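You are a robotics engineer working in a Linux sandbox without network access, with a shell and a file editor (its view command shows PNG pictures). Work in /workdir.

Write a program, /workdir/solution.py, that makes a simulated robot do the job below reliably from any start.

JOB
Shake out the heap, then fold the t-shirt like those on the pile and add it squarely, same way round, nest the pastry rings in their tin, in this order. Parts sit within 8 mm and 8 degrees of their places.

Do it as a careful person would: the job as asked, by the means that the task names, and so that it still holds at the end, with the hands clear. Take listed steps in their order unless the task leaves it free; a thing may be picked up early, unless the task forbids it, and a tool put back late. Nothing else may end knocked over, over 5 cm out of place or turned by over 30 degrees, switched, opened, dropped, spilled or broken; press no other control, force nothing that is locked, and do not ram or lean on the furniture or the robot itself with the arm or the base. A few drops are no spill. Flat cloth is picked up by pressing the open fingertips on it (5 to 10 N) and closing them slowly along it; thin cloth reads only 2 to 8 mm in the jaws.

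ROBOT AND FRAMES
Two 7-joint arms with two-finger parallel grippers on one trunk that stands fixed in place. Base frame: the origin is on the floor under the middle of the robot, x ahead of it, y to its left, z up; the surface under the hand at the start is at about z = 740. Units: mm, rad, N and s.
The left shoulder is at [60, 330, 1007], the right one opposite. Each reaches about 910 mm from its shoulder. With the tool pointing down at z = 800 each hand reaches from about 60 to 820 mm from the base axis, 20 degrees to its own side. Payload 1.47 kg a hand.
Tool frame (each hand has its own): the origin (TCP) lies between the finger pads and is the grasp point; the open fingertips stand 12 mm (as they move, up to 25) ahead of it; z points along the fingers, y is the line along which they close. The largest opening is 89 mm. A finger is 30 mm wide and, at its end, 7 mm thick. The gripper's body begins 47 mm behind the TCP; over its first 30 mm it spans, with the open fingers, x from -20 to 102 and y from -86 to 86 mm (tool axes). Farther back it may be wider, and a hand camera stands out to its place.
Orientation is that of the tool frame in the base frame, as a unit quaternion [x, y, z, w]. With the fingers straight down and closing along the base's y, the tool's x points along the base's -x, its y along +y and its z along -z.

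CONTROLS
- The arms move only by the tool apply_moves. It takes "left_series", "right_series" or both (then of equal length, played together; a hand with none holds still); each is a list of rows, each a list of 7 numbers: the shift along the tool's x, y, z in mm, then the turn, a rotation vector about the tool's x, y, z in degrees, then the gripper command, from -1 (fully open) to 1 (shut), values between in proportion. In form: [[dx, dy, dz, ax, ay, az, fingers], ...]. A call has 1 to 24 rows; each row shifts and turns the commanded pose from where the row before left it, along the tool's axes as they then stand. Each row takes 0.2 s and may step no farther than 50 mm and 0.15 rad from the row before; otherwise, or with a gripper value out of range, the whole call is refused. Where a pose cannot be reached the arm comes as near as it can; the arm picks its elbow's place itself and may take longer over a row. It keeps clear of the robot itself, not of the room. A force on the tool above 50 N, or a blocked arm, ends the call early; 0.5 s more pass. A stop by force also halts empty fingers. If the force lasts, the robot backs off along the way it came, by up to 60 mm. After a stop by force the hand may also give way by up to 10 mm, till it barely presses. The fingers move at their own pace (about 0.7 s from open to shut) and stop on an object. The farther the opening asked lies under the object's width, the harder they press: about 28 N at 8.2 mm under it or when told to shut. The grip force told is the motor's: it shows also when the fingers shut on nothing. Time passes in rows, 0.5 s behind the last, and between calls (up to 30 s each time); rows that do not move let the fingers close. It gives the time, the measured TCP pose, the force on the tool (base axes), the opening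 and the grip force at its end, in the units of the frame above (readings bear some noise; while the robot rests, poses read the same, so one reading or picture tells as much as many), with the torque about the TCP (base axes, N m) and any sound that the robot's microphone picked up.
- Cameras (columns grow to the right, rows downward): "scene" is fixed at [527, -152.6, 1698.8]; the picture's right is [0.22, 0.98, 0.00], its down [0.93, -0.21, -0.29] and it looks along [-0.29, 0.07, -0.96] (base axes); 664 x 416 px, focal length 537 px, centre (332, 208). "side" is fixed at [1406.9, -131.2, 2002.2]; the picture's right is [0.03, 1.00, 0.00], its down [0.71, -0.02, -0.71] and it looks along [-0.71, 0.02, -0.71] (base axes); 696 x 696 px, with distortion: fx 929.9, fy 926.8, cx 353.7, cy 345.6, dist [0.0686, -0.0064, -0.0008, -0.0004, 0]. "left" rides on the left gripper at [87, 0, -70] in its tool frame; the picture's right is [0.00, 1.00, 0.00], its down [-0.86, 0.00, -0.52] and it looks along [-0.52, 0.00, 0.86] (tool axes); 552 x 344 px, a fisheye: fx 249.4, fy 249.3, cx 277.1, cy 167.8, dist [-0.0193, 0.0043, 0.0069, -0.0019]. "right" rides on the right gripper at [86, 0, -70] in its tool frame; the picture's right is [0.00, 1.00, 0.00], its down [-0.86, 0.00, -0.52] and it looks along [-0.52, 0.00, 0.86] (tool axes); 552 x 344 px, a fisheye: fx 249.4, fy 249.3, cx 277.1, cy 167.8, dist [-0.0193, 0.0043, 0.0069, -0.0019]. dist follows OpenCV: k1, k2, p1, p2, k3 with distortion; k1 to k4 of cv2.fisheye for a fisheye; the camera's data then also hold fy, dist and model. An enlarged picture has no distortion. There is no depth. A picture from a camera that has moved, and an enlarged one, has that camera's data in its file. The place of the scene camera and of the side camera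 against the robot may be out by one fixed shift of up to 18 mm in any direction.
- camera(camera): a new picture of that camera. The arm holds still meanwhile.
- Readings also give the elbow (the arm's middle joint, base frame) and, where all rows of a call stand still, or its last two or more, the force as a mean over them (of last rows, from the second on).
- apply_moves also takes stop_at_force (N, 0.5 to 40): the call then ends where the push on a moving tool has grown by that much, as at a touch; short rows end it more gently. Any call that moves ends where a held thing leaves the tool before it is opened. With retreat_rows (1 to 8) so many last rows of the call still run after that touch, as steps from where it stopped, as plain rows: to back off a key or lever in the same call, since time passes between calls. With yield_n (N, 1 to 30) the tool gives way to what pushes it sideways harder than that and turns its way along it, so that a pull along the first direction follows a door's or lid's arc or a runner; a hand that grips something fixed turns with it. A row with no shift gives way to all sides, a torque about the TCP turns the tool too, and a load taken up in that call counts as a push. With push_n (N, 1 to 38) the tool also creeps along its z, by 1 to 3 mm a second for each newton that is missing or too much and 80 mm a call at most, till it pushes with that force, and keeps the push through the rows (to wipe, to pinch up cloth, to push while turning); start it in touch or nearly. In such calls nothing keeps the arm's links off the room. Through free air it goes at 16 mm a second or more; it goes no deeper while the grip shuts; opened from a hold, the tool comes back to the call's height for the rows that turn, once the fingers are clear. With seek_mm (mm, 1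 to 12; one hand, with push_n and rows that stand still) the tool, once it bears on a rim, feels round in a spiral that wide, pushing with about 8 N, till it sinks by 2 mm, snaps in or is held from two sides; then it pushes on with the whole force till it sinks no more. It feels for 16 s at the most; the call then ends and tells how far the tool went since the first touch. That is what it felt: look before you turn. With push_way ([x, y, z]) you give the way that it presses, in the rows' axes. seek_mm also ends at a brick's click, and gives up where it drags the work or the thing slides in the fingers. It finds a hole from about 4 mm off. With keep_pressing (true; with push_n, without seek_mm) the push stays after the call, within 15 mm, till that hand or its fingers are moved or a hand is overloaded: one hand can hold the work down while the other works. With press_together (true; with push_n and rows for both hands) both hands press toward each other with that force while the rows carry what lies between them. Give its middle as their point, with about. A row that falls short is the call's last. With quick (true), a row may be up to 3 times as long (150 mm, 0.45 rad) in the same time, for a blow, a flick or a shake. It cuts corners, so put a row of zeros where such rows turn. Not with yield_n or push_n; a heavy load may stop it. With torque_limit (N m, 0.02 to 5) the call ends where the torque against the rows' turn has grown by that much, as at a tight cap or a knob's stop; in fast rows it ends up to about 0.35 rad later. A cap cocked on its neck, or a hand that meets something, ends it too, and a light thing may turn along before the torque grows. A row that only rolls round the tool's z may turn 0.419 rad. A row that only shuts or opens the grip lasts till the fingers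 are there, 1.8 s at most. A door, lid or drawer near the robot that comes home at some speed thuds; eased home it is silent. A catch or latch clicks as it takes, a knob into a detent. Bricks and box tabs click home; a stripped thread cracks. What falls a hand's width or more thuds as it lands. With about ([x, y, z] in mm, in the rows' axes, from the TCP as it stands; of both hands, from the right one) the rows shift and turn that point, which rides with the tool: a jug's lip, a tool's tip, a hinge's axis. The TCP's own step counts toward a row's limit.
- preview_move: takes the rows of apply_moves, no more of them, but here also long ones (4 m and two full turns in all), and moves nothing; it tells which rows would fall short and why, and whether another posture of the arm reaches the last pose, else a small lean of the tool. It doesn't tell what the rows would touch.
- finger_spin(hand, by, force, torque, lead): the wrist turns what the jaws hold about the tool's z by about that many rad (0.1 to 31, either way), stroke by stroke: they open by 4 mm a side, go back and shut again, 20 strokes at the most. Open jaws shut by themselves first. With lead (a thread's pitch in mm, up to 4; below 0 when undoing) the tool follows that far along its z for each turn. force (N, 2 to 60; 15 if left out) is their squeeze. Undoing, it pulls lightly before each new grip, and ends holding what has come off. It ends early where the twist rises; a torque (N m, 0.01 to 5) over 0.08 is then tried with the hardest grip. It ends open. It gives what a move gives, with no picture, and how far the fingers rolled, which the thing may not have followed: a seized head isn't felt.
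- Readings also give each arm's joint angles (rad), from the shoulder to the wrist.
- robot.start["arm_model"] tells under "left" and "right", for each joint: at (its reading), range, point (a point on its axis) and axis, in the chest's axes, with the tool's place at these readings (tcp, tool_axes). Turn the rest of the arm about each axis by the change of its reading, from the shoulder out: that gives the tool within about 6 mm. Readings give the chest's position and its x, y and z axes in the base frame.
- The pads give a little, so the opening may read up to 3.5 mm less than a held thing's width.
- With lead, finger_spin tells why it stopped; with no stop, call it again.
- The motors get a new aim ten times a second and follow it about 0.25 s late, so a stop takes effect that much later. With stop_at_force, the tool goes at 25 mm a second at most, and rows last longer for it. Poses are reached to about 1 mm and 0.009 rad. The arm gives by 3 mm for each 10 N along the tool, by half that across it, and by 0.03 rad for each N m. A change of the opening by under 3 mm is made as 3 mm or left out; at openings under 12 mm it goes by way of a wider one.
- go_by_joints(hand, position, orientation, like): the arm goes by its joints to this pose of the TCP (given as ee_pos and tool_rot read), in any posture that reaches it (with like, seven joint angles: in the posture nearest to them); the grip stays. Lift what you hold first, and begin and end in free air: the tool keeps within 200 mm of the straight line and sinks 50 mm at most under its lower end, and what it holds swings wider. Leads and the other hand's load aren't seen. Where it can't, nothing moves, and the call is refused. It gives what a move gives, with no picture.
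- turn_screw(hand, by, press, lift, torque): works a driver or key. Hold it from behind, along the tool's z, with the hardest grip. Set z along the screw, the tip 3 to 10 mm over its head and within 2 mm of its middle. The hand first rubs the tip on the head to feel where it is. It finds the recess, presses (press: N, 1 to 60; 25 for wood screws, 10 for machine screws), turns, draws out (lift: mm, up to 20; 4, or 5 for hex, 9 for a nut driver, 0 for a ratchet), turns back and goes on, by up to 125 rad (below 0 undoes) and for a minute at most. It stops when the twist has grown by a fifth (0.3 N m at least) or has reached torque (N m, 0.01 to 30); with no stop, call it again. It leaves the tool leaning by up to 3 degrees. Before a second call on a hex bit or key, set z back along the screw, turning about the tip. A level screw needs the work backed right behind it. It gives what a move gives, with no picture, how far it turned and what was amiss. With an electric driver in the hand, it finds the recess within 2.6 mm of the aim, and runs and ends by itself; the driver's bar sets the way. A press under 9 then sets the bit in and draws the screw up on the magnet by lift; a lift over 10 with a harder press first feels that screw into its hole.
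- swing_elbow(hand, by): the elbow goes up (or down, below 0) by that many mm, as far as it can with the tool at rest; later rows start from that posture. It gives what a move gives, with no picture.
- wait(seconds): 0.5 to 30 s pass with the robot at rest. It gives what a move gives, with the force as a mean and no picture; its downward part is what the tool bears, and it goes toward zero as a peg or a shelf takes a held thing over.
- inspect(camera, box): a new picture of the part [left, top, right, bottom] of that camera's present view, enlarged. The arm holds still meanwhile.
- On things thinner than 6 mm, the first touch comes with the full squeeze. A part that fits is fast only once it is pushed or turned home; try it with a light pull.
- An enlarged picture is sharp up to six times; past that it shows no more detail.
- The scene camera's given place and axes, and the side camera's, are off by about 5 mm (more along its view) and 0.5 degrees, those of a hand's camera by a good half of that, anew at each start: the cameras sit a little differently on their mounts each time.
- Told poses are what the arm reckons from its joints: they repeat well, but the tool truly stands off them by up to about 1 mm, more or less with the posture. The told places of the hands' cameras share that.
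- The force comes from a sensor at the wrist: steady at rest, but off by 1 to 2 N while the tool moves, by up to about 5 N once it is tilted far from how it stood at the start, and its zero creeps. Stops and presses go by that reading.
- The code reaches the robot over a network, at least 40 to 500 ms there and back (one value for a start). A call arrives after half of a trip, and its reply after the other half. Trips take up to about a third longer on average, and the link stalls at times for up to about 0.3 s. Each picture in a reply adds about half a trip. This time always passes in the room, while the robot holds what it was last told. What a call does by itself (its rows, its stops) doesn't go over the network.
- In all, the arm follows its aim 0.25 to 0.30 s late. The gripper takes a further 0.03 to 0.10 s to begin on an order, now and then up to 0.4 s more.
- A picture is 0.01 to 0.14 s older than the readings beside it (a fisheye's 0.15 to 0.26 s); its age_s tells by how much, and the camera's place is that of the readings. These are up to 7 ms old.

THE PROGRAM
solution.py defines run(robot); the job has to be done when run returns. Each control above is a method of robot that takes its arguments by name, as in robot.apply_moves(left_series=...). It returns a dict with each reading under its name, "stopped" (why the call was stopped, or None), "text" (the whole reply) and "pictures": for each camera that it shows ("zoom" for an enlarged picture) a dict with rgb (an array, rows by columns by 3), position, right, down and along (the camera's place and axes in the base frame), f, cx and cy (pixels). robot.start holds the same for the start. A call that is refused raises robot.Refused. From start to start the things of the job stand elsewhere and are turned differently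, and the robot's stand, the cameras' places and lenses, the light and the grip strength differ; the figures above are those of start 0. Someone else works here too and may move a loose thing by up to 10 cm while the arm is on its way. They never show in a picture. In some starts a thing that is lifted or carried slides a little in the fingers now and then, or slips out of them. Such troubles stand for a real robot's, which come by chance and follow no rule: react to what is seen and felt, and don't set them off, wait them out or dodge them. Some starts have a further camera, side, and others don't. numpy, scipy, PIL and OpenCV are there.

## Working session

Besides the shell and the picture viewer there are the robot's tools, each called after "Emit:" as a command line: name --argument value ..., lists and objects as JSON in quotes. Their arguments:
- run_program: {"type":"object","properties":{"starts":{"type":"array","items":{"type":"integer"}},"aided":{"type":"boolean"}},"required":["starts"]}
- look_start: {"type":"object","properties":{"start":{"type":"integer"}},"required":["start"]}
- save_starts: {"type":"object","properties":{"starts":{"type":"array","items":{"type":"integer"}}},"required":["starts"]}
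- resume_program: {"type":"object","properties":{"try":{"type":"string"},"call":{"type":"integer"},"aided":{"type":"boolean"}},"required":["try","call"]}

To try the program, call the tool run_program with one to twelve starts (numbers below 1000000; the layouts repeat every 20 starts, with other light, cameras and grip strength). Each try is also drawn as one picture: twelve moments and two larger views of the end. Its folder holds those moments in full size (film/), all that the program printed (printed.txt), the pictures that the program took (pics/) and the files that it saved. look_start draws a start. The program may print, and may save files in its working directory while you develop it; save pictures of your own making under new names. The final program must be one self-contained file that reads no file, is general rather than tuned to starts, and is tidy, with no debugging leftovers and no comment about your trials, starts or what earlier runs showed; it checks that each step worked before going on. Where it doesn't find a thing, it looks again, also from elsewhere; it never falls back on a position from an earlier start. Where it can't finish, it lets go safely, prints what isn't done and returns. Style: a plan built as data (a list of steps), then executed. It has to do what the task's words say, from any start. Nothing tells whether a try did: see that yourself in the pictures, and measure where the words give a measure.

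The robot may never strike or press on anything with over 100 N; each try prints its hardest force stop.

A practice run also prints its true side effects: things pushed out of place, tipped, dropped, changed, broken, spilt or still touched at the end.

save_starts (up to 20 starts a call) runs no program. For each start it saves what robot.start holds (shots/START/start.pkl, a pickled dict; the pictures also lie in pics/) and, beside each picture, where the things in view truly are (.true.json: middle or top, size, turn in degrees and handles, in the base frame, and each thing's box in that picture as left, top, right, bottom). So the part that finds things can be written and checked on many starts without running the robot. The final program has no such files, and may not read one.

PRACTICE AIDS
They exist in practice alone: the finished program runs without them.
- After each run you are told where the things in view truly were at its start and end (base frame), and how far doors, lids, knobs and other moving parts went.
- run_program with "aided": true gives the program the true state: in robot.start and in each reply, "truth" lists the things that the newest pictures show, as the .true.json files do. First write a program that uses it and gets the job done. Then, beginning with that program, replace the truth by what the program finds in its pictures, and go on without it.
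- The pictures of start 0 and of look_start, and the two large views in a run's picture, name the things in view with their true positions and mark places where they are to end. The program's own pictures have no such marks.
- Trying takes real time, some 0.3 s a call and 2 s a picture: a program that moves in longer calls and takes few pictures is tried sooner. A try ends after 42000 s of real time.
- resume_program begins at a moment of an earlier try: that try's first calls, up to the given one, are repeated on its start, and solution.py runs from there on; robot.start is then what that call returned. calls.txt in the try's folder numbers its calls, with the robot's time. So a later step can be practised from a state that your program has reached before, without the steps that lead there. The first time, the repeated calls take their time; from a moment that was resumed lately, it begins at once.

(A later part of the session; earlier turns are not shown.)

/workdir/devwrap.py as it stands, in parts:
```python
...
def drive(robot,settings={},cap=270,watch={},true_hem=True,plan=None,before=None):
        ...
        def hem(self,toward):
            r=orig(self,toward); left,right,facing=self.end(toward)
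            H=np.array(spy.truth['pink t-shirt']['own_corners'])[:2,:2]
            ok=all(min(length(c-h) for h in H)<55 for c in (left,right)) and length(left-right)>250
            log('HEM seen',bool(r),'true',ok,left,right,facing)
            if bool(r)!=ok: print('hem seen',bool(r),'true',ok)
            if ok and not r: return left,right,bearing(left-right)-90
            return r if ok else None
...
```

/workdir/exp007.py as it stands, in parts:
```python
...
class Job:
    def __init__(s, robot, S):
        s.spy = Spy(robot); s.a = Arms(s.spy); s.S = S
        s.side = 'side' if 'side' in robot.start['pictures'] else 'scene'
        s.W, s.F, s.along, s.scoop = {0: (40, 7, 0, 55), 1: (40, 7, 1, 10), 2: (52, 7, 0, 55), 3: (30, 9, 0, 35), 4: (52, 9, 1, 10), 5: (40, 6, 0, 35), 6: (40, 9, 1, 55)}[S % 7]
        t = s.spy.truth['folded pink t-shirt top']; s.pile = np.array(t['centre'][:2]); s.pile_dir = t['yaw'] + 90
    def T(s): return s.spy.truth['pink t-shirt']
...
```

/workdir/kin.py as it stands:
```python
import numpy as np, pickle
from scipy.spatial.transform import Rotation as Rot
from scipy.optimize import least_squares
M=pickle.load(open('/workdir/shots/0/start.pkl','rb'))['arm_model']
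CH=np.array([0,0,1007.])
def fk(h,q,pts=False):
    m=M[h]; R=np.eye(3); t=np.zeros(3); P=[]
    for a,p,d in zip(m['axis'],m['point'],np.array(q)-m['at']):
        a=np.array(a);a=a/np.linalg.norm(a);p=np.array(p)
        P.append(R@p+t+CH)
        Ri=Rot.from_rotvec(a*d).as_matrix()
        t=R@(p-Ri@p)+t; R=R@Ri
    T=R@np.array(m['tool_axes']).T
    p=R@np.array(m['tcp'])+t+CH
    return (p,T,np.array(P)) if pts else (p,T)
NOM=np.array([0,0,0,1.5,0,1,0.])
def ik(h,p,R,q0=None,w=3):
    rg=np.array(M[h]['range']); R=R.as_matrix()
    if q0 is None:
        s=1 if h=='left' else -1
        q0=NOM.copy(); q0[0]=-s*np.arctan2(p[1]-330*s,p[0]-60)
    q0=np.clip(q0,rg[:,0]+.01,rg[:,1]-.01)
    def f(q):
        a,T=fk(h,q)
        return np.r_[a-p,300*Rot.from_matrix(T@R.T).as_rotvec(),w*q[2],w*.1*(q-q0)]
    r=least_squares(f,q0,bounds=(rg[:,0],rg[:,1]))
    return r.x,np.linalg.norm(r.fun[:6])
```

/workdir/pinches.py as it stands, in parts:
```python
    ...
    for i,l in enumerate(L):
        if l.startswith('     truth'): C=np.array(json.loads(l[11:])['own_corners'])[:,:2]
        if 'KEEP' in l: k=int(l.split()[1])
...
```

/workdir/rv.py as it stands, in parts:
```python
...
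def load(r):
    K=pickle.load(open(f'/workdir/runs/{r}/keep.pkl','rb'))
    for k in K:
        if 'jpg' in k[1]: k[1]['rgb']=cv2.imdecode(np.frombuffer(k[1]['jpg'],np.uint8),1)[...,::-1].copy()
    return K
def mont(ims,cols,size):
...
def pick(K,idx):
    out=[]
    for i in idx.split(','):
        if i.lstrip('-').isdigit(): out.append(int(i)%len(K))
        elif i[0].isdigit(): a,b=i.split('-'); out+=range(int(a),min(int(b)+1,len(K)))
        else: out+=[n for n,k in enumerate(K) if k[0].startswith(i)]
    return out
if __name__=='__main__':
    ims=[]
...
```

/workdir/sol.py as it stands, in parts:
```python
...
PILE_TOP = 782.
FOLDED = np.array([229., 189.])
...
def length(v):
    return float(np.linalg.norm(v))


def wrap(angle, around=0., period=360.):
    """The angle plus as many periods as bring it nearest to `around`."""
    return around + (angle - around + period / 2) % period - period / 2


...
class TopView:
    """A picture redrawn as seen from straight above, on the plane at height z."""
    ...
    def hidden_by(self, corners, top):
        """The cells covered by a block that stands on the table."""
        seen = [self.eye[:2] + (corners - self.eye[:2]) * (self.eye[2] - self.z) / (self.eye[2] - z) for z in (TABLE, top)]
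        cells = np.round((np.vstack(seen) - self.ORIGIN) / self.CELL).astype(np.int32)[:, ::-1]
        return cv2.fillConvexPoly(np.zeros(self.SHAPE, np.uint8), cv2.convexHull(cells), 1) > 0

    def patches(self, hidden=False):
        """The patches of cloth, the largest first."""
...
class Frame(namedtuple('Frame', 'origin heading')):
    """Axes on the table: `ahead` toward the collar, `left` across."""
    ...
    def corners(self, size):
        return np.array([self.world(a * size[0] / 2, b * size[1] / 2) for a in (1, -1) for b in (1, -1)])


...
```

```bash
cd /workdir; for s in 17 20; do echo == $s; grep -E "^STEP|^#|right [0-9]" runs/011_start$s/log.txt | awk '/^STEP/{print} /^#/{h=$1" "$2" "$4} /right/{sub(/F \[[^]]*\]/,""); print h, $0}' | sed 's/  */ /g' | head -62 | cut -c1-150; done; python3 -c "
import kin; print(kin.M['right']['range'])"
```

```text
== 17
STEP survey call 0 t 0
#1 go_by_joints t=3.5 #1 go_by_joints 12s t=3.5 {'hand': 'right'} 
#1 go_by_joints t=3.5 right 0 [406.0, -349.8, 1203.0] open 88.8 q [-0.1, -0.7, -0.0, 2.1, 0.0, 1.4, -0.1]
STEP shake_heap call 4 t 7.9
#5 apply_moves t=9.5 right 3 [405.7, -350.0, 1202.9] open 88.8 q [-0.1, -0.7, -0.0, 2.1, 0.0, 1.4, -0.1]
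#6 inspect t=9.5 #6 inspect 2s t=9.5 {'camera': 'right', 'box': [147, 3, 407, 263]} 
#7 apply_moves t=14.3 right 9 [487.9, -342.7, 832.7] open 6.0 q [-0.0, 0.1, 0.0, 2.4, 0.0, 0.7, -0.0]
#8 apply_moves t=19.4 right 22 [441.5, -469.1, 777.9] open 6.0 q [-0.2, 0.2, -0.2, 2.5, 0.1, 0.5, -0.4]
STEP take_a_corner call 8 t 19.4
#9 apply_moves t=23.2 right 10 [404.3, -349.4, 1199.7] open 88.8 q [-0.1, -0.7, 0.0, 2.1, 0.0, 1.3, -0.1]
#10 inspect t=23.2 #10 inspect 2s t=23.2 {'camera': 'right', 'box': [147, 3, 407, 263]} 
#11 apply_moves t=24.6 right 2 [330.0, -520.2, 1099.8] open 88.8 q [-0.2, -0.5, -0.3, 2.1, -0.1, 1.5, -0.5]
STEP take_the_far_corner call 13 t 31.0
#16 apply_moves t=40.7 right 2 [435.9, -392.3, 1203.7] open 88.8 q [-0.1, -0.6, -0.1, 2.0, 0.0, 1.3, -0.2]
#17 inspect t=40.7 #17 inspect 4s t=40.7 {'camera': 'right', 'box': [147, 3, 407, 263]} 
#18 apply_moves t=43.5 right 6 [465.1, -316.9, 776.5] open 38.4 q [-0.1, 0.2, 0.1, 2.5, -0.0, 0.5, 0.5]
#19 apply_moves t=47.2 right 15 [465.5, -320.5, 769.4] open 7.7 q [-0.1, 0.2, 0.1, 2.5, -0.1, 0.5, 0.5]
STEP spread_till_the_hem_shows call 19 t 47.2
#20 apply_moves t=52.0 right 16 [634.5, -519.4, 1107.2] open 7.2 q [-0.3, 0.5, -0.1, 1.0, 0.0, 1.6, -0.3]
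#21 apply_moves t=55.6 right 11 [248.4, -511.0, 780.1] open 7.2 q [-0.5, -0.3, -0.3, 3.0, -0.2, 0.4, -0.6]
#22 apply_moves t=58.5 right 9 [406.7, -350.6, 1198.8] open 88.3 q [-0.3, -0.7, 0.1, 2.1, 0.2, 1.4, -0.2]
#23 inspect t=58.5 #23 inspect 6s t=58.5 {'camera': 'right', 'box': [147, 3, 407, 263]} 
#25 apply_moves t=64.5 right 6 [337.8, -531.8, 770.8] open 37.7 q [-0.8, 0.0, 0.2, 2.7, -0.0, 0.4, 0.8]
#26 apply_moves t=68.0 right 14 [336.6, -532.1, 770.4] open 6.5 q [-0.8, 0.0, 0.2, 2.7, -0.0, 0.4, 0.8]
#27 apply_moves t=72.5 right 19 [637.3, -573.8, 1108.4] open 4.8 q [-0.6, 0.5, 0.3, 1.0, -0.2, 1.5, -0.3]
#28 apply_moves t=75.3 right 11 [247.4, -574.6, 775.4] open 5.3 q [-0.9, -0.1, 0.0, 2.8, 0.0, 0.4, -0.9]
#29 apply_moves t=78.2 right 9 [404.1, -349.8, 1199.4] open 88.8 q [-0.7, -0.8, 0.3, 2.1, 0.4, 1.4, -0.4]
#30 inspect t=78.2 #30 inspect 7s t=78.2 {'camera': 'right', 'box': [147, 3, 407, 263]} 
STEP lay_flat call 31 t 80.7
#32 apply_moves t=83.8 right 7 [485.6, -526.0, 771.9] open 34.3 q [-1.1, 0.4, 0.6, 2.2, -0.4, 0.6, 1.6]
#33 apply_moves t=87.1 right 13 [484.9, -525.5, 767.1] open 4.3 q [-1.1, 0.4, 0.6, 2.2, -0.4, 0.6, 1.6]
#34 apply_moves t=92.4 right 17 [723.4, -457.7, 1175.9] open 2.4 q [-0.6, 0.6, 0.8, 0.9, -0.5, 1.4, 1.6]
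#35 apply_moves t=96.3 right 14 [258.7, -439.7, 770.2] open 2.4 q [-0.9, -0.4, 0.6, 3.1, 0.5, 0.5, 0.7]
#36 apply_moves t=100.1 right 13 [407.4, -349.6, 1202.3] open 88.8 q [-0.6, -0.7, 0.3, 2.1, 0.3, 1.4, -0.3]
#37 inspect t=100.1 #37 inspect 3s t=100.1 {'camera': 'right', 'box': [147, 3, 407, 263]} 
STEP turn_face_up call 37 t 100.1
#38 apply_moves t=103.0 right 6 [602.5, -199.3, 771.2] open 34.1 q [-0.3, 0.7, 0.6, 1.8, -0.5, 0.8, 0.6]
#39 apply_moves t=106.3 right 13 [606.3, -199.6, 767.3] open 4.3 q [-0.3, 0.7, 0.6, 1.8, -0.5, 0.8, 0.6]
#40 apply_moves t=111.9 right 21 [639.6, -494.5, 1124.5] open 4.1 q [-0.6, 0.5, 0.5, 1.0, -0.2, 1.6, 1.4]
#41 apply_moves t=115.5 right 11 [267.9, -487.7, 772.0] open 4.1 q [-0.9, -0.3, 0.3, 3.0, 0.2, 0.4, 0.8]
#42 apply_moves t=120.0 right 13 [406.8, -349.1, 1201.3] open 88.8 q [-0.4, -0.7, 0.2, 2.1, 0.2, 1.4, -0.2]
#43 inspect t=120.0 #43 inspect 3s t=120.0 {'camera': 'right', 'box': [147, 3, 407, 263]} 
STEP lay_flat call 43 t 120.0
#44 apply_moves t=122.5 right 8 [287.5, -153.1, 772.1] open 34.3 q [-0.3, -0.3, 1.1, 2.9, 0.6, 0.5, 0.3]
#45 apply_moves t=125.8 right 13 [290.6, -150.9, 769.4] open 5.3 q [-0.4, -0.2, 1.1, 2.9, 0.5, 0.4, 0.3]
#46 apply_moves t=131.8 right 22 [720.1, -434.5, 1179.2] open 3.1 q [-0.2, 0.5, 0.1, 0.9, -0.0, 1.3, -1.7]
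#47 apply_moves t=136.1 right 14 [258.6, -421.2, 771.7] open 3.1 q [-0.4, -0.4, -0.0, 3.1, -0.0, 0.4, -2.0]
#48 apply_moves t=140.3 right 13 [408.4, -350.7, 1199.5] open 88.8 q [-0.6, -0.7, 0.3, 2.1, 0.3, 1.4, -0.3]
#49 inspect t=140.3 #49 inspect 2s t=140.3 {'camera': 'right', 'box': [147, 3, 407, 263]} 
STEP lay_flat call 49 t 140.3
#50 apply_moves t=143.7 right 7 [263.6, -423.8, 773.2] open 34.1 q [-0.8, -0.4, 0.5, 3.1, 0.5, 0.5, 0.9]
#51 apply_moves t=147.0 right 13 [266.2, -426.8, 769.4] open 6.5 q [-0.8, -0.4, 0.5, 3.1, 0.5, 0.4, 0.9]
#52 apply_moves t=151.2 right 17 [722.5, -435.1, 1176.7] open 4.1 q [-0.6, 0.6, 0.7, 0.9, -0.4, 1.4, 1.6]
#53 apply_moves t=154.6 right 14 [260.9, -426.4, 770.2] open 4.1 q [-0.8, -0.4, 0.6, 3.1, 0.5, 0.5, 0.8]
#54 apply_moves t=158.2 right 13 [410.0, -349.1, 1197.3] open 88.3 q [-0.5, -0.7, 0.2, 2.1, 0.3, 1.4, -0.3]
#55 inspect t=158.2 #55 inspect 2s t=158.2 {'camera': 'right', 'box': [147, 3, 407, 263]} 
STEP lay_flat call 55 t 158.2
#56 apply_moves t=160.8 right 7 [262.7, -429.9, 772.0] open 33.6 q [-0.9, -0.4, 0.6, 3.1, 0.5, 0.5, 0.8]
#57 apply_moves t=164.1 right 13 [265.9, -433.8, 769.9] open 7.2 q [-0.9, -0.4, 0.6, 3.1, 0.5, 0.5, 0.8]
#58 apply_moves t=169.0 right 17 [721.2, -443.7, 1176.3] open 6.0 q [-0.6, 0.6, 0.8, 0.9, -0.5, 1.4, 1.6]
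#59 apply_moves t=172.9 right 14 [259.1, -431.9, 771.6] open 6.5 q [-0.8, -0.4, 0.6, 3.1, 0.5, 0.5, 0.8]
#60 apply_moves t=177.3 right 13 [409.4, -351.1, 1198.3] open 88.8 q [-0.5, -0.7, 0.3, 2.1, 0.3, 1.4, -0.3]
== 20
STEP survey call 0 t 0
#1 go_by_joints t=3.8 #1 go_by_joints 12s t=3.8 {'hand': 'right'} 
#1 go_by_joints t=3.8 right 0 [406.0, -349.8, 1203.2] open 88.7 q [-0.1, -0.7, -0.0, 2.1, 0.0, 1.4, -0.1]
STEP shake_heap call 4 t 8.4
#5 apply_moves t=10.0 right 3 [405.9, -350.3, 1202.1] open 88.7 q [-0.1, -0.7, -0.0, 2.1, 0.0, 1.4, -0.1]
#6 inspect t=10.0 #6 inspect 2s t=10.0 {'camera': 'right', 'box': [147, 3, 407, 263]} 
#7 apply_moves t=17.5 right 9 [494.2, -325.2, 833.0] open 6.0 q [-0.0, 0.1, 0.1, 2.4, -0.0, 0.7, 0.0]
#8 apply_moves t=22.6 right 22 [440.5, -470.1, 776.7] open 6.5 q [-0.2, 0.2, -0.2, 2.5, 0.1, 0.5, -0.4]
STEP take_a_corner call 8 t 22.6
#9 apply_moves t=26.4 right 10 [406.8, -348.9, 1199.3] open 88.7 q [-0.1, -0.7, 0.0, 2.1, 0.0, 1.3, -0.1]
#10 inspect t=26.4 #10 inspect 2s t=26.4 {'camera': 'right', 'box': [147, 3, 407, 263]} 
#11 apply_moves t=28.4 right 2 [329.8, -518.9, 1101.2] open 88.7 q [-0.2, -0.5, -0.3, 2.1, -0.2, 1.5, -0.4]
STEP take_the_far_corner call 13 t 34.1
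#16 apply_moves t=43.8 right 2 [434.9, -392.7, 1202.2] open 88.7 q [-0.1, -0.6, -0.1, 2.0, 0.0, 1.3, -0.2]
#17 inspect t=43.8 #17 inspect 5s t=43.8 {'camera': 'right', 'box': [147, 3, 407, 263]} 
#18 apply_moves t=46.7 right 6 [529.3, -305.2, 776.4] open 38.4 q [-0.0, 0.3, 0.1, 2.2, -0.0, 0.6, 0.2]
#19 apply_moves t=50.3 right 15 [531.1, -306.8, 767.3] open 3.6 q [-0.0, 0.4, 0.1, 2.2, -0.0, 0.6, 0.2]
STEP spread_till_the_hem_shows call 19 t 50.3
#20 apply_moves t=55.2 right 17 [634.8, -563.5, 1105.7] open 3.6 q [-0.3, 0.5, -0.1, 1.0, 0.1, 1.5, -0.4]
#21 apply_moves t=58.8 right 11 [250.5, -553.4, 776.8] open 3.6 q [-0.5, -0.2, -0.4, 2.9, -0.1, 0.4, -0.8]
#22 apply_moves t=61.8 right 9 [405.6, -349.7, 1202.4] open 88.7 q [-0.3, -0.7, 0.1, 2.1, 0.2, 1.4, -0.2]
#23 inspect t=61.8 #23 inspect 6s t=61.8 {'camera': 'right', 'box': [147, 3, 407, 263]} 
#25 apply_moves t=66.6 right 7 [258.6, -554.5, 785.1] open 38.4 q [-1.0, -0.2, 0.2, 2.9, 0.1, 0.5, 1.0]
#26 apply_moves t=70.9 right 18 [258.5, -558.2, 766.7] open 4.1 q [-1.0, -0.1, 0.2, 2.8, 0.1, 0.4, 1.0]
#27 apply_moves t=76.7 right 21 [636.4, -590.7, 1104.7] open 3.6 q [-0.6, 0.5, 0.4, 1.0, -0.2, 1.5, -0.3]
#28 apply_moves t=80.3 right 11 [249.2, -581.6, 778.1] open 3.6 q [-1.1, -0.1, 0.1, 2.8, 0.0, 0.4, -0.9]
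#29 apply_moves t=84.0 right 9 [403.2, -350.4, 1202.2] open 88.4 q [-0.8, -0.8, 0.4, 2.1, 0.5, 1.5, -0.5]
#30 inspect t=84.0 #30 inspect 5s t=84.0 {'camera': 'right', 'box': [147, 3, 407, 263]} 
#31 apply_moves t=86.1 right 6 [500.3, -520.4, 772.5] open 37.6 q [-1.0, 0.4, 0.6, 2.2, -0.4, 0.6, 0.7]
#32 apply_moves t=89.6 right 14 [500.9, -520.3, 767.2] open 4.4 q [-1.0, 0.4, 0.6, 2.2, -0.4, 0.6, 0.7]
#33 apply_moves t=94.5 right 17 [636.0, -591.1, 1104.7] open 4.4 q [-0.8, 0.6, 0.7, 1.0, -0.4, 1.6, -0.2]
#34 apply_moves t=98.1 right 11 [248.3, -584.7, 778.9] open 4.4 q [-1.5, -0.1, 0.6, 2.8, 0.1, 0.4, -1.0]
#35 apply_moves t=101.7 right 9 [406.5, -350.3, 1202.5] open 88.7 q [-1.1, -0.9, 0.5, 2.0, 0.6, 1.6, -0.6]
#36 inspect t=101.7 #36 inspect 5s t=101.7 {'camera': 'right', 'box': [147, 3, 407, 263]} 
STEP lay_flat call 37 t 104.2
#38 apply_moves t=107.6 right 7 [521.3, -551.2, 771.2] open 34.0 q [-2.6, -0.9, 2.0, 2.0, 1.0, 1.0, 0.6]
#39 apply_moves t=111.1 right 14 [523.2, -553.2, 766.6] open 6.5 q [-2.6, -0.9, 2.0, 2.0, 1.0, 1.0, 0.6]
#40 apply_moves t=115.5 right 17 [721.9, -450.5, 1175.1] open 3.2 q [-2.7, -0.8, 1.8, 0.9, 0.9, 1.5, 1.1]
#41 apply_moves t=119.5 right 14 [275.9, -440.1, 785.7] open 3.2 q [-3.0, 0.5, 2.3, 3.0, -0.7, 0.6, 1.6]
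STEP take_a_corner call 41 t 119.5
STEP take_the_far_corner call 41 t 119.5
#42 apply_moves t=122.3 right 9 [332.4, -521.0, 1099.4] open 32.0 q [-2.3, 1.0, 2.3, 2.1, -0.7, 1.8, 0.1]
#45 go_by_joints t=133.2 #45 go_by_joints 75s t=133.2 {'hand': 'right'} 
#45 go_by_joints t=133.2 right 0 [436.6, -389.7, 1202.7] open 32.0 q [-0.2, -0.6, 0.0, 2.0, 0.1, 1.3, -0.2]
#46 apply_moves t=134.6 right 1 [435.3, -389.9, 1202.6] open 88.7 q [-0.2, -0.6, 0.0, 2.0, 0.1, 1.3, -0.2]
#47 inspect t=134.6 #47 inspect 3s t=134.6 {'camera': 'right', 'box': [147, 3, 407, 263]} 
#48 apply_moves t=136.8 right 6 [636.2, -305.8, 776.7] open 38.1 q [-0.1, 0.6, 0.2, 1.8, -0.2, 0.8, 0.8]
#49 apply_moves t=140.4 right 15 [635.8, -304.4, 768.0] open 4.4 q [-0.1, 0.6, 0.2, 1.8, -0.2, 0.7, 0.8]
STEP spread_till_the_hem_shows call 49 t 140.4
#50 apply_moves t=144.7 right 17 [634.7, -591.3, 1105.5] open 4.1 q [-0.5, 0.5, 0.2, 1.0, -0.1, 1.5, -0.4]
#51 apply_moves t=147.7 right 11 [248.3, -580.6, 777.4] open 4.1 q [-0.8, -0.1, -0.1, 2.8, -0.0, 0.4, -0.9]
#52 apply_moves t=150.5 right 9 [405.2, -351.6, 1202.7] open 88.7 q [-0.6, -0.7, 0.3, 2.1, 0.3, 1.4, -0.3]
#53 inspect t=150.5 #53 inspect 4s t=150.5 {'camera': 'right', 'box': [147, 3, 407, 263]} 
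#54 apply_moves t=152.6 right 6 [463.1, -463.0, 771.5] open 38.1 q [-0.9, 0.3, 0.5, 2.4, -0.2, 0.5, 0.6]
#55 apply_moves t=156.1 right 14 [461.9, -468.6, 766.9] open 4.4 q [-0.8, 0.3, 0.5, 2.4, -0.3, 0.5, 0.6]
#56 apply_moves t=160.0 right 16 [636.5, -590.9, 1106.3] open 4.1 q [-0.7, 0.6, 0.6, 1.0, -0.3, 1.5, -0.3]
#57 apply_moves t=162.8 right 11 [245.7, -583.8, 776.7] open 4.1 q [-1.2, -0.1, 0.3, 2.8, 0.1, 0.4, -1.0]
#58 apply_moves t=165.7 right 9 [406.7, -349.8, 1201.6] open 88.4 q [-1.0, -0.8, 0.4, 2.0, 0.5, 1.5, -0.5]
#59 inspect t=165.7 #59 inspect 5s t=165.7 {'camera': 'right', 'box': [147, 3, 407, 263]} 
#60 apply_moves t=167.9 right 6 [484.9, -536.6, 772.0] open 38.4 q [-1.1, 0.4, 0.6, 2.2, -0.4, 0.6, 0.2]
#61 apply_moves t=171.4 right 14 [482.0, -542.6, 766.5] open 3.2 q [-1.1, 0.4, 0.6, 2.2, -0.4, 0.6, 0.3]
#62 apply_moves t=176.2 right 16 [633.4, -594.0, 1106.4] open 3.2 q [-0.8, 0.6, 0.7, 1.0, -0.4, 1.6, -0.2]
[[-3.05433, 3.05433], [-2.02458, 2.05949], [-3.05433, 3.05433], [-0.05236, 3.15905], [-3.05433, 3.05433], [-1.65806, 3.10669], [-3.05433, 3.05433]]
```

```bash
cd /workdir; cp -r src src_011; cat > /tmp/fit.py <<'E'
import sys; sys.path.insert(0,'/workdir')
import numpy as np, cv2, rv, time
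from sol import *
from scipy.optimize import least_squares
HALF = np.array([(0,0),(0,159),(252,159),(247,202),(323,240),(390,122),(430,50),(419,0)],float)-[215,0]
POLY = np.vstack([HALF, HALF[-2:0:-1]*[1,-1]])
def signed(mask,cell):
    m=mask.astype(np.uint8)
    return cell*np.where(mask,.5-cv2.distanceTransform(m,cv2.DIST_L2,5),cv2.distanceTransform(1-m,cv2.DIST_L2,5)-.5)
def samples(a,b,side):
    pts=[np.linspace(p,q,int(length(q-p)/7),endpoint=False) for p,q in zip(HALF[a:b],HALF[a+1:b+1])]
    return np.vstack(pts)*[1,side]
def fit(mask):
    cell=4.; R=75
    small=cv2.resize(mask.astype(np.float32),None,fx=.5,fy=.5,interpolation=cv2.INTER_AREA)
    shape=cv2.fillPoly(np.zeros((2*R+1,)*2,np.uint8),[np.round(POLY[:,::-1]/cell+R).astype(np.int32)],1)>0
    sd=signed(shape,cell)
    K=(-np.sign(sd)*np.clip(1.5-abs(sd)/12,0,1)+.35*shape-.175*(abs(sd)<16)*0).astype(np.float32)
    pad=cv2.copyMakeBorder(small,R,R,R,R,cv2.BORDER_CONSTANT)
    best=[]
    for h in np.arange(-180,180,3.):
        k=cv2.warpAffine(K,cv2.getRotationMatrix2D((R,R),h,1),K.shape)
        _,s,_,loc=cv2.minMaxLoc(cv2.matchTemplate(pad,k,cv2.TM_CCORR))
        best.append((s,h,loc))
    s,h,loc=max(best); s2=max(b[0] for b in best if abs(wrap(b[1]-h))>25)
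    o=TopView.ORIGIN+1+cell*np.array(loc[::-1])
    D=signed(mask,2.)
    P=np.vstack([samples(0,7,1),samples(0,7,-1)])
    def miss(x,P=P):
        f=Frame(x[:2],x[2]); w=f.origin+P@np.array([f.ahead,f.left])
        return ndimage.map_coordinates(D,((w-TopView.ORIGIN)/2).T,order=1,mode='nearest')
    x=least_squares(miss,[*o,h],loss='arctan',f_scale=6,diff_step=None,x_scale=[1,1,.25]).x
    seen={n:[float((abs(miss(x,samples(a,b,sd_)))<12).mean()) for sd_ in (1,-1)] for n,(a,b) in dict(hem=(0,1),side=(1,2),slv=(2,5),sho=(5,7)).items()}
    return Frame(x[:2],x[2]),s,s2,seen
if __name__=='__main__':
    ims=[]
    for spec in sys.argv[2:]:
        r,idx=spec.split(':'); K=rv.load('011_start'+r)
        for i in rv.pick(K,idx):
            tag,pic,tr,*_=K[i]; v=TopView(pic,744); t=tr['folded pink t-shirt top']; pile=Frame(np.array(t['centre'][:2]),t['yaw']+90)
            p=v.patches(v.hidden_by(pile.corners(FOLDED+22),PILE_TOP))[0]
            mask=np.zeros(v.SHAPE,bool); c=np.round((p.points-v.ORIGIN)/2).astype(int); mask[c[:,0],c[:,1]]=1
            t0=time.time(); f,s,s2,seen=fit(mask); dt=time.time()-t0
            im=np.clip(v.rgb,0,255).astype(np.uint8).copy()
            w=f.origin+POLY@np.array([f.ahead,f.left]); cv2.polylines(im,[np.round((w-v.ORIGIN)/2).astype(np.int32)[:,::-1].copy()],True,(0,255,0))
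            for k,c in enumerate(tr['pink t-shirt']['own_corners']): cv2.circle(im,tuple(np.round((np.array(c[:2])-v.ORIGIN)/2).astype(int)[::-1].tolist()),3,(0,0,255) if k<2 else (255,255,0),-1)
            im=im[:330,30:360][::-1,::-1].copy()
            cv2.putText(im,f'{r}:{i} {s:.0f}/{s2:.0f} h{f.heading:.0f} a{p.area/1000:.0f}',(4,16),0,.55,(255,255,0),2)
            cv2.putText(im,' '.join(f'{k[:2]}{min(9,int(a*10))}{min(9,int(b*10))}' for k,(a,b) in seen.items()),(4,36),0,.55,(255,255,0),2)
            ims.append(im)
    print(dt); cv2.imwrite(sys.argv[1],rv.mont(ims,7,280)[...,::-1])
E
python3 /tmp/fit.py /tmp/a.png 14:4,6,7,8,9,12 15:4-7 16:4-6 17:4-9 18:4-6 19:4-6 20:4-6,8-11,13,14
```

```text
0.35329103469848633
```

View /tmp/a.png

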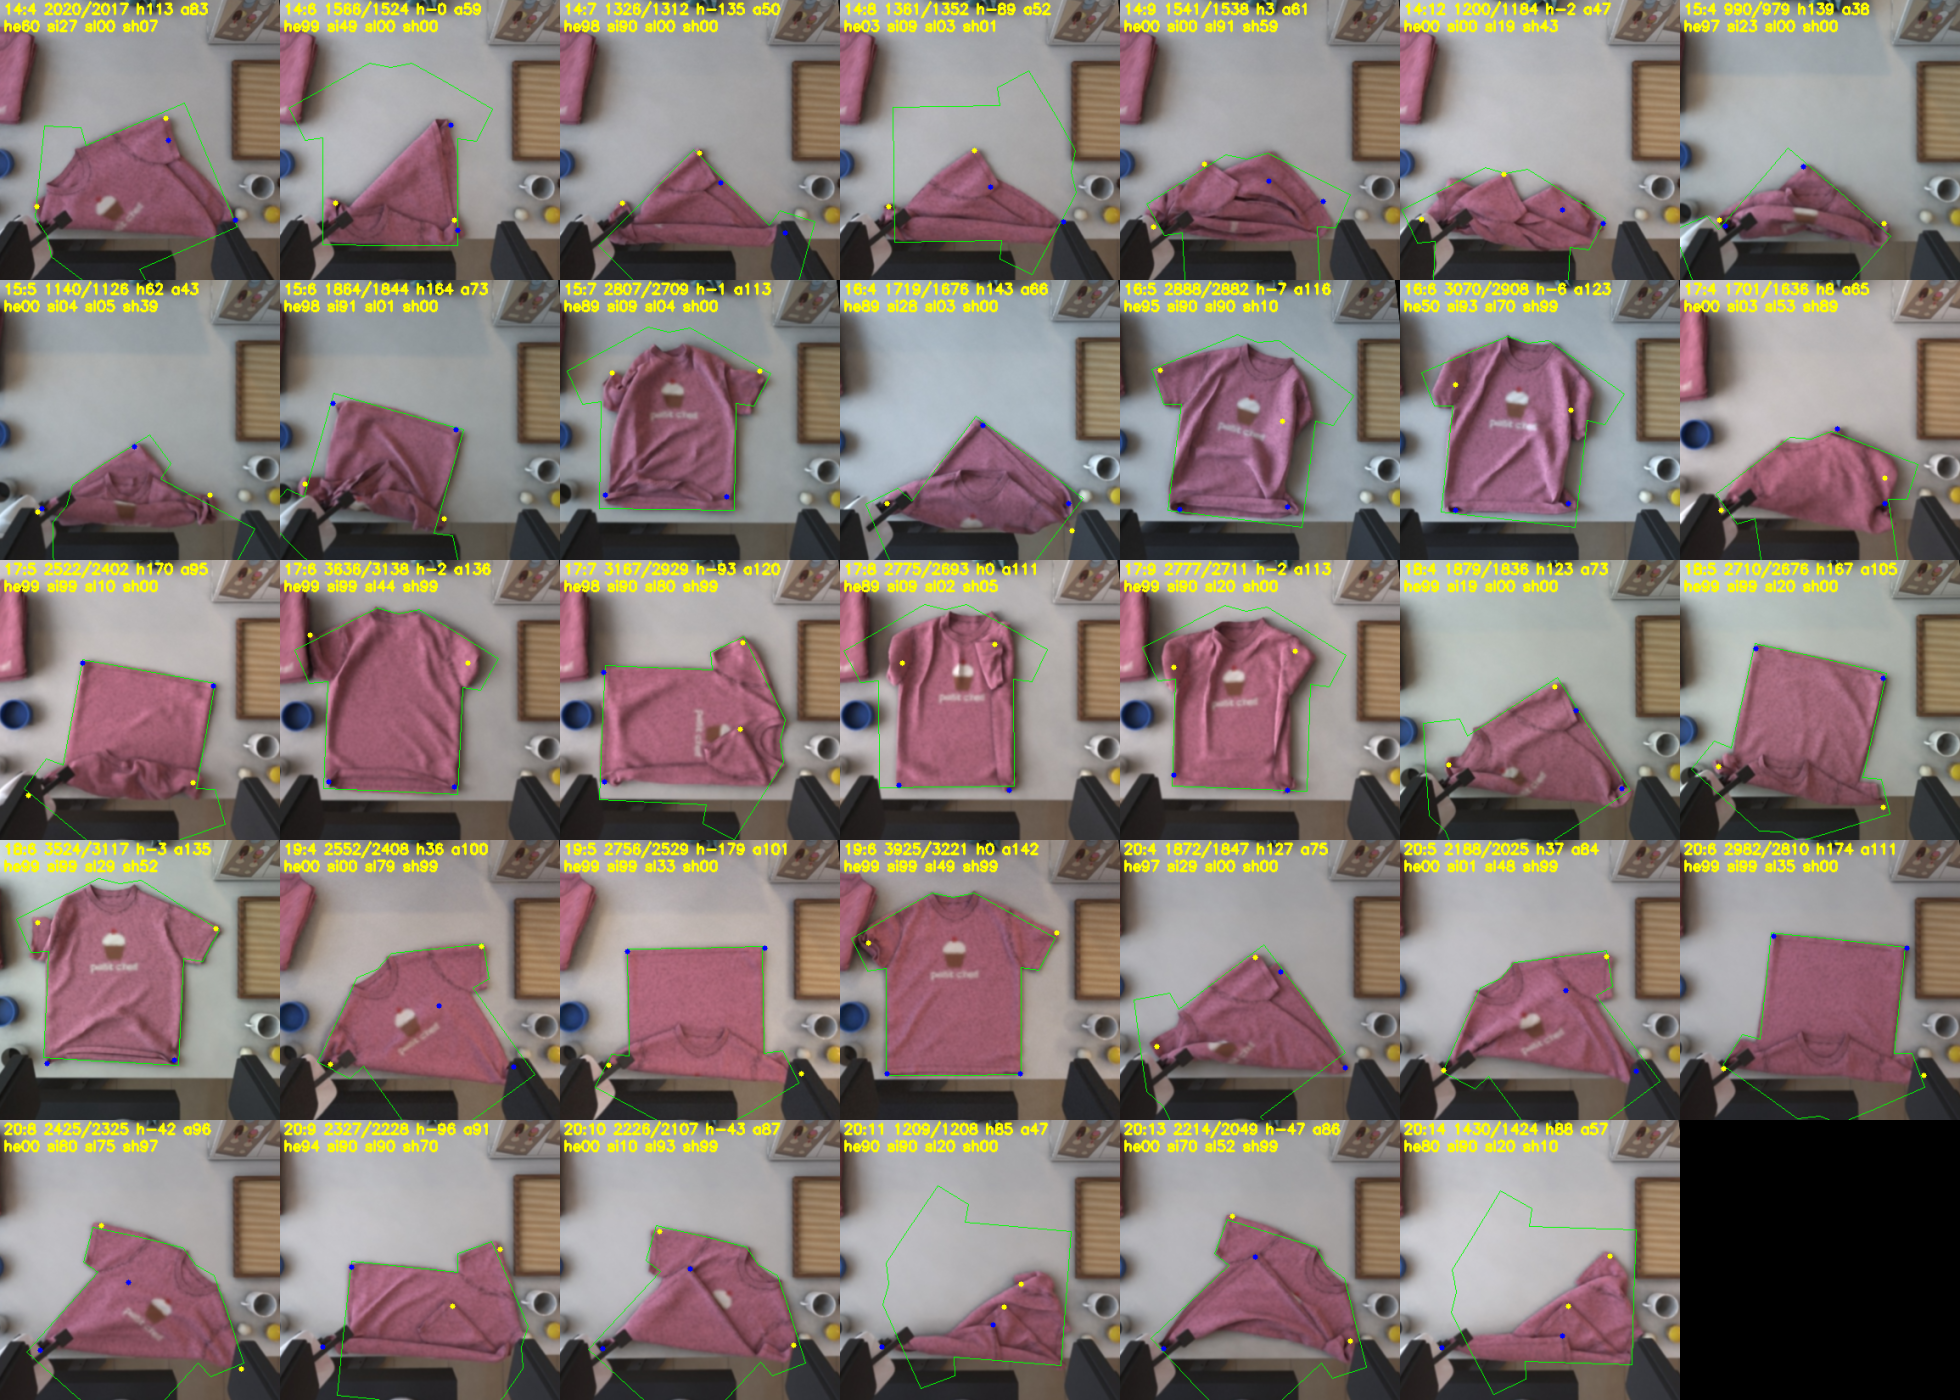

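```bash
cd /workdir; python3 - <<'E'
import re,glob,ast,numpy as np
for r in sorted(glob.glob('runs/011*')):
    L=open(r+'/log.txt').read().split('\n'); out=[]
    for i,l in enumerate(L):
        if l.startswith('#') and 'apply' in l and i+2<len(L) and ' left ' in L[i+1] and ' right ' in L[i+2]:
            g=[re.match(r'\s+\w+ \d+ (\[.*?\]) F (\[.*?\]) open (\S+)',L[i+k]) for k in (1,2)]
            p=[np.array(ast.literal_eval(x[1])) for x in g]; F=[np.array(ast.literal_eval(x[2])) for x in g]; o=[float(x[3]) for x in g]
            if p[0][2]>1000 and p[1][2]>1000 and max(o)<20 or 'STOP' in l: out.append(f"{np.linalg.norm(p[0]-p[1]):.0f}:{F[0][1]:.1f}/{F[1][1]:.1f}({o[0]},{o[1]})"+(l[l.index('STOP'):][:60] if 'STOP' in l else ''))
    print(r[-2:],*out)
E
grep -h stretch runs/007*/log.txt | cut -c1-70 | tr '\n' ';'; grep -h STOP runs/00[789]*/log.txt | sed 's/.*STOP//' | cut -c1-60 | sort | uniq -c | sort -rn | head
```

```text
14 426:-0.4/0.5(4.8,2.8) 420:0.2/0.4(0.0,4.4)STOP stopped in row 11 (left hand): the held thing left the  304:-0.2/0.3(6.0,4.4) 415:-1.0/0.9(6.0,5.2) 413:-2.5/2.0(7.2,4.8) 386:-1.5/1.9(4.0,2.4) 348:-1.3/1.0(4.0,4.8) 357:-3.3/3.2(4.0,2.8) 396:-5.9/5.7(4.0,3.6) 422:-7.1/7.5(4.0,4.4)
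15 360:0.0/-0.4(4.4,4.4) 413:-5.8/6.5(6.8,4.8) 358:-10.1/10.1(3.6,4.4) 259:-0.4/0.1(2.4,4.4) 147:-0.2/0.4(3.6,6.8) 143:0.2/0.2(3.6,6.8)
16 434:-1.3/1.8(3.9,8.2) 250:-0.1/-0.6(2.3,3.9) 266:-0.1/-0.1(3.5,3.9) 268:-0.5/-0.5(3.1,3.1) 277:0.0/0.8(3.1,3.1)
17 362:-0.7/0.7(4.1,7.2) 412:-8.6/9.2(4.3,4.8) 280:0.5/0.9(2.4,2.4) 328:0.4/0.6(4.8,4.1) 238:0.4/0.9(2.4,3.1) 240:-0.1/0.8(4.3,4.1) 256:0.3/1.4(4.8,6.0)
18 413:0.6/0.5(6.4,4.8) 391:-4.9/5.2(6.4,6.1) 274:2.2/-0.2(3.2,6.1)
19 436:-0.8/0.6(4.8,4.8) 433:-0.4/0.3(4.8,4.5) 288:-0.1/0.3(4.8,3.6)
20 405:-0.2/0.4(6.0,3.6) 435:-0.2/0.4(4.4,3.6) 434:-0.3/0.6(4.4,4.4) 270:-0.4/0.0(3.6,3.2) 435:0.3/0.6(3.2,4.1) 431:-2.7/2.6(3.2,4.1) 436:-0.3/0.7(2.0,3.2) 427:-3.0/3.3(2.0,4.1) 436:0.1/0.7(2.0,4.4) 433:-2.9/2.3(2.0,3.2) 438:0.1/0.7(2.0,3.6)
stretch 389.3 -> 454.1 open 4.1 6.1;stretch 422.5 -> 476.2 open 4.1 5.2;stretch 269.7 -> 339.1 open 0.0 6.1;stretch 397.1 -> 487.1 open 2.5 3.2;stretch 405.8 -> 475.0 open 2.5 3.6;stretch 270.3 -> 308.6 open 3.2 3.6;stretch 388.9 -> 476.4 open 4.9 7.3;stretch 269.0 -> 304.7 open 3.5 3.5;stretch 418.3 -> 490.2 open 2.8 4.4;stretch 268.7 -> 319.6 open 3.2 3.9;stretch 417.7 -> 510.5 open 0.0 4.8;stretch 358.1 -> 446.8 open 3.6 7.2;stretch 420.0 -> 464.1 open 3.6 3.6;stretch 262.5 -> 302.0 open 3.2 3.6;stretch 385.1 -> 472.3 open 3.1 3.6;stretch 405.7 -> 448.6 open 3.1 2.7;stretch 262.8 -> 335.1 open 3.6 0.0;     13  stopped in row 4 (left hand): the force on the tool changed
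      8  stopped in row 2 (left hand): the force on the tool changed
      7  stopped in row 3 (left hand): the force on the tool changed
      3  stopped in row 5 (right hand): the force on the tool change
      3  stopped in row 3 (right hand): the force on the tool passed
      3  stopped in row 1 (left hand): the force on the tool changed
      2  stopped in row 8 (right hand): the force on the tool change
      2  stopped in row 8 (left hand): the force on the tool changed
      2  stopped in row 6 (right hand): the force on the tool change
      2  stopped in row 6 (left hand): the force on the tool changed
```

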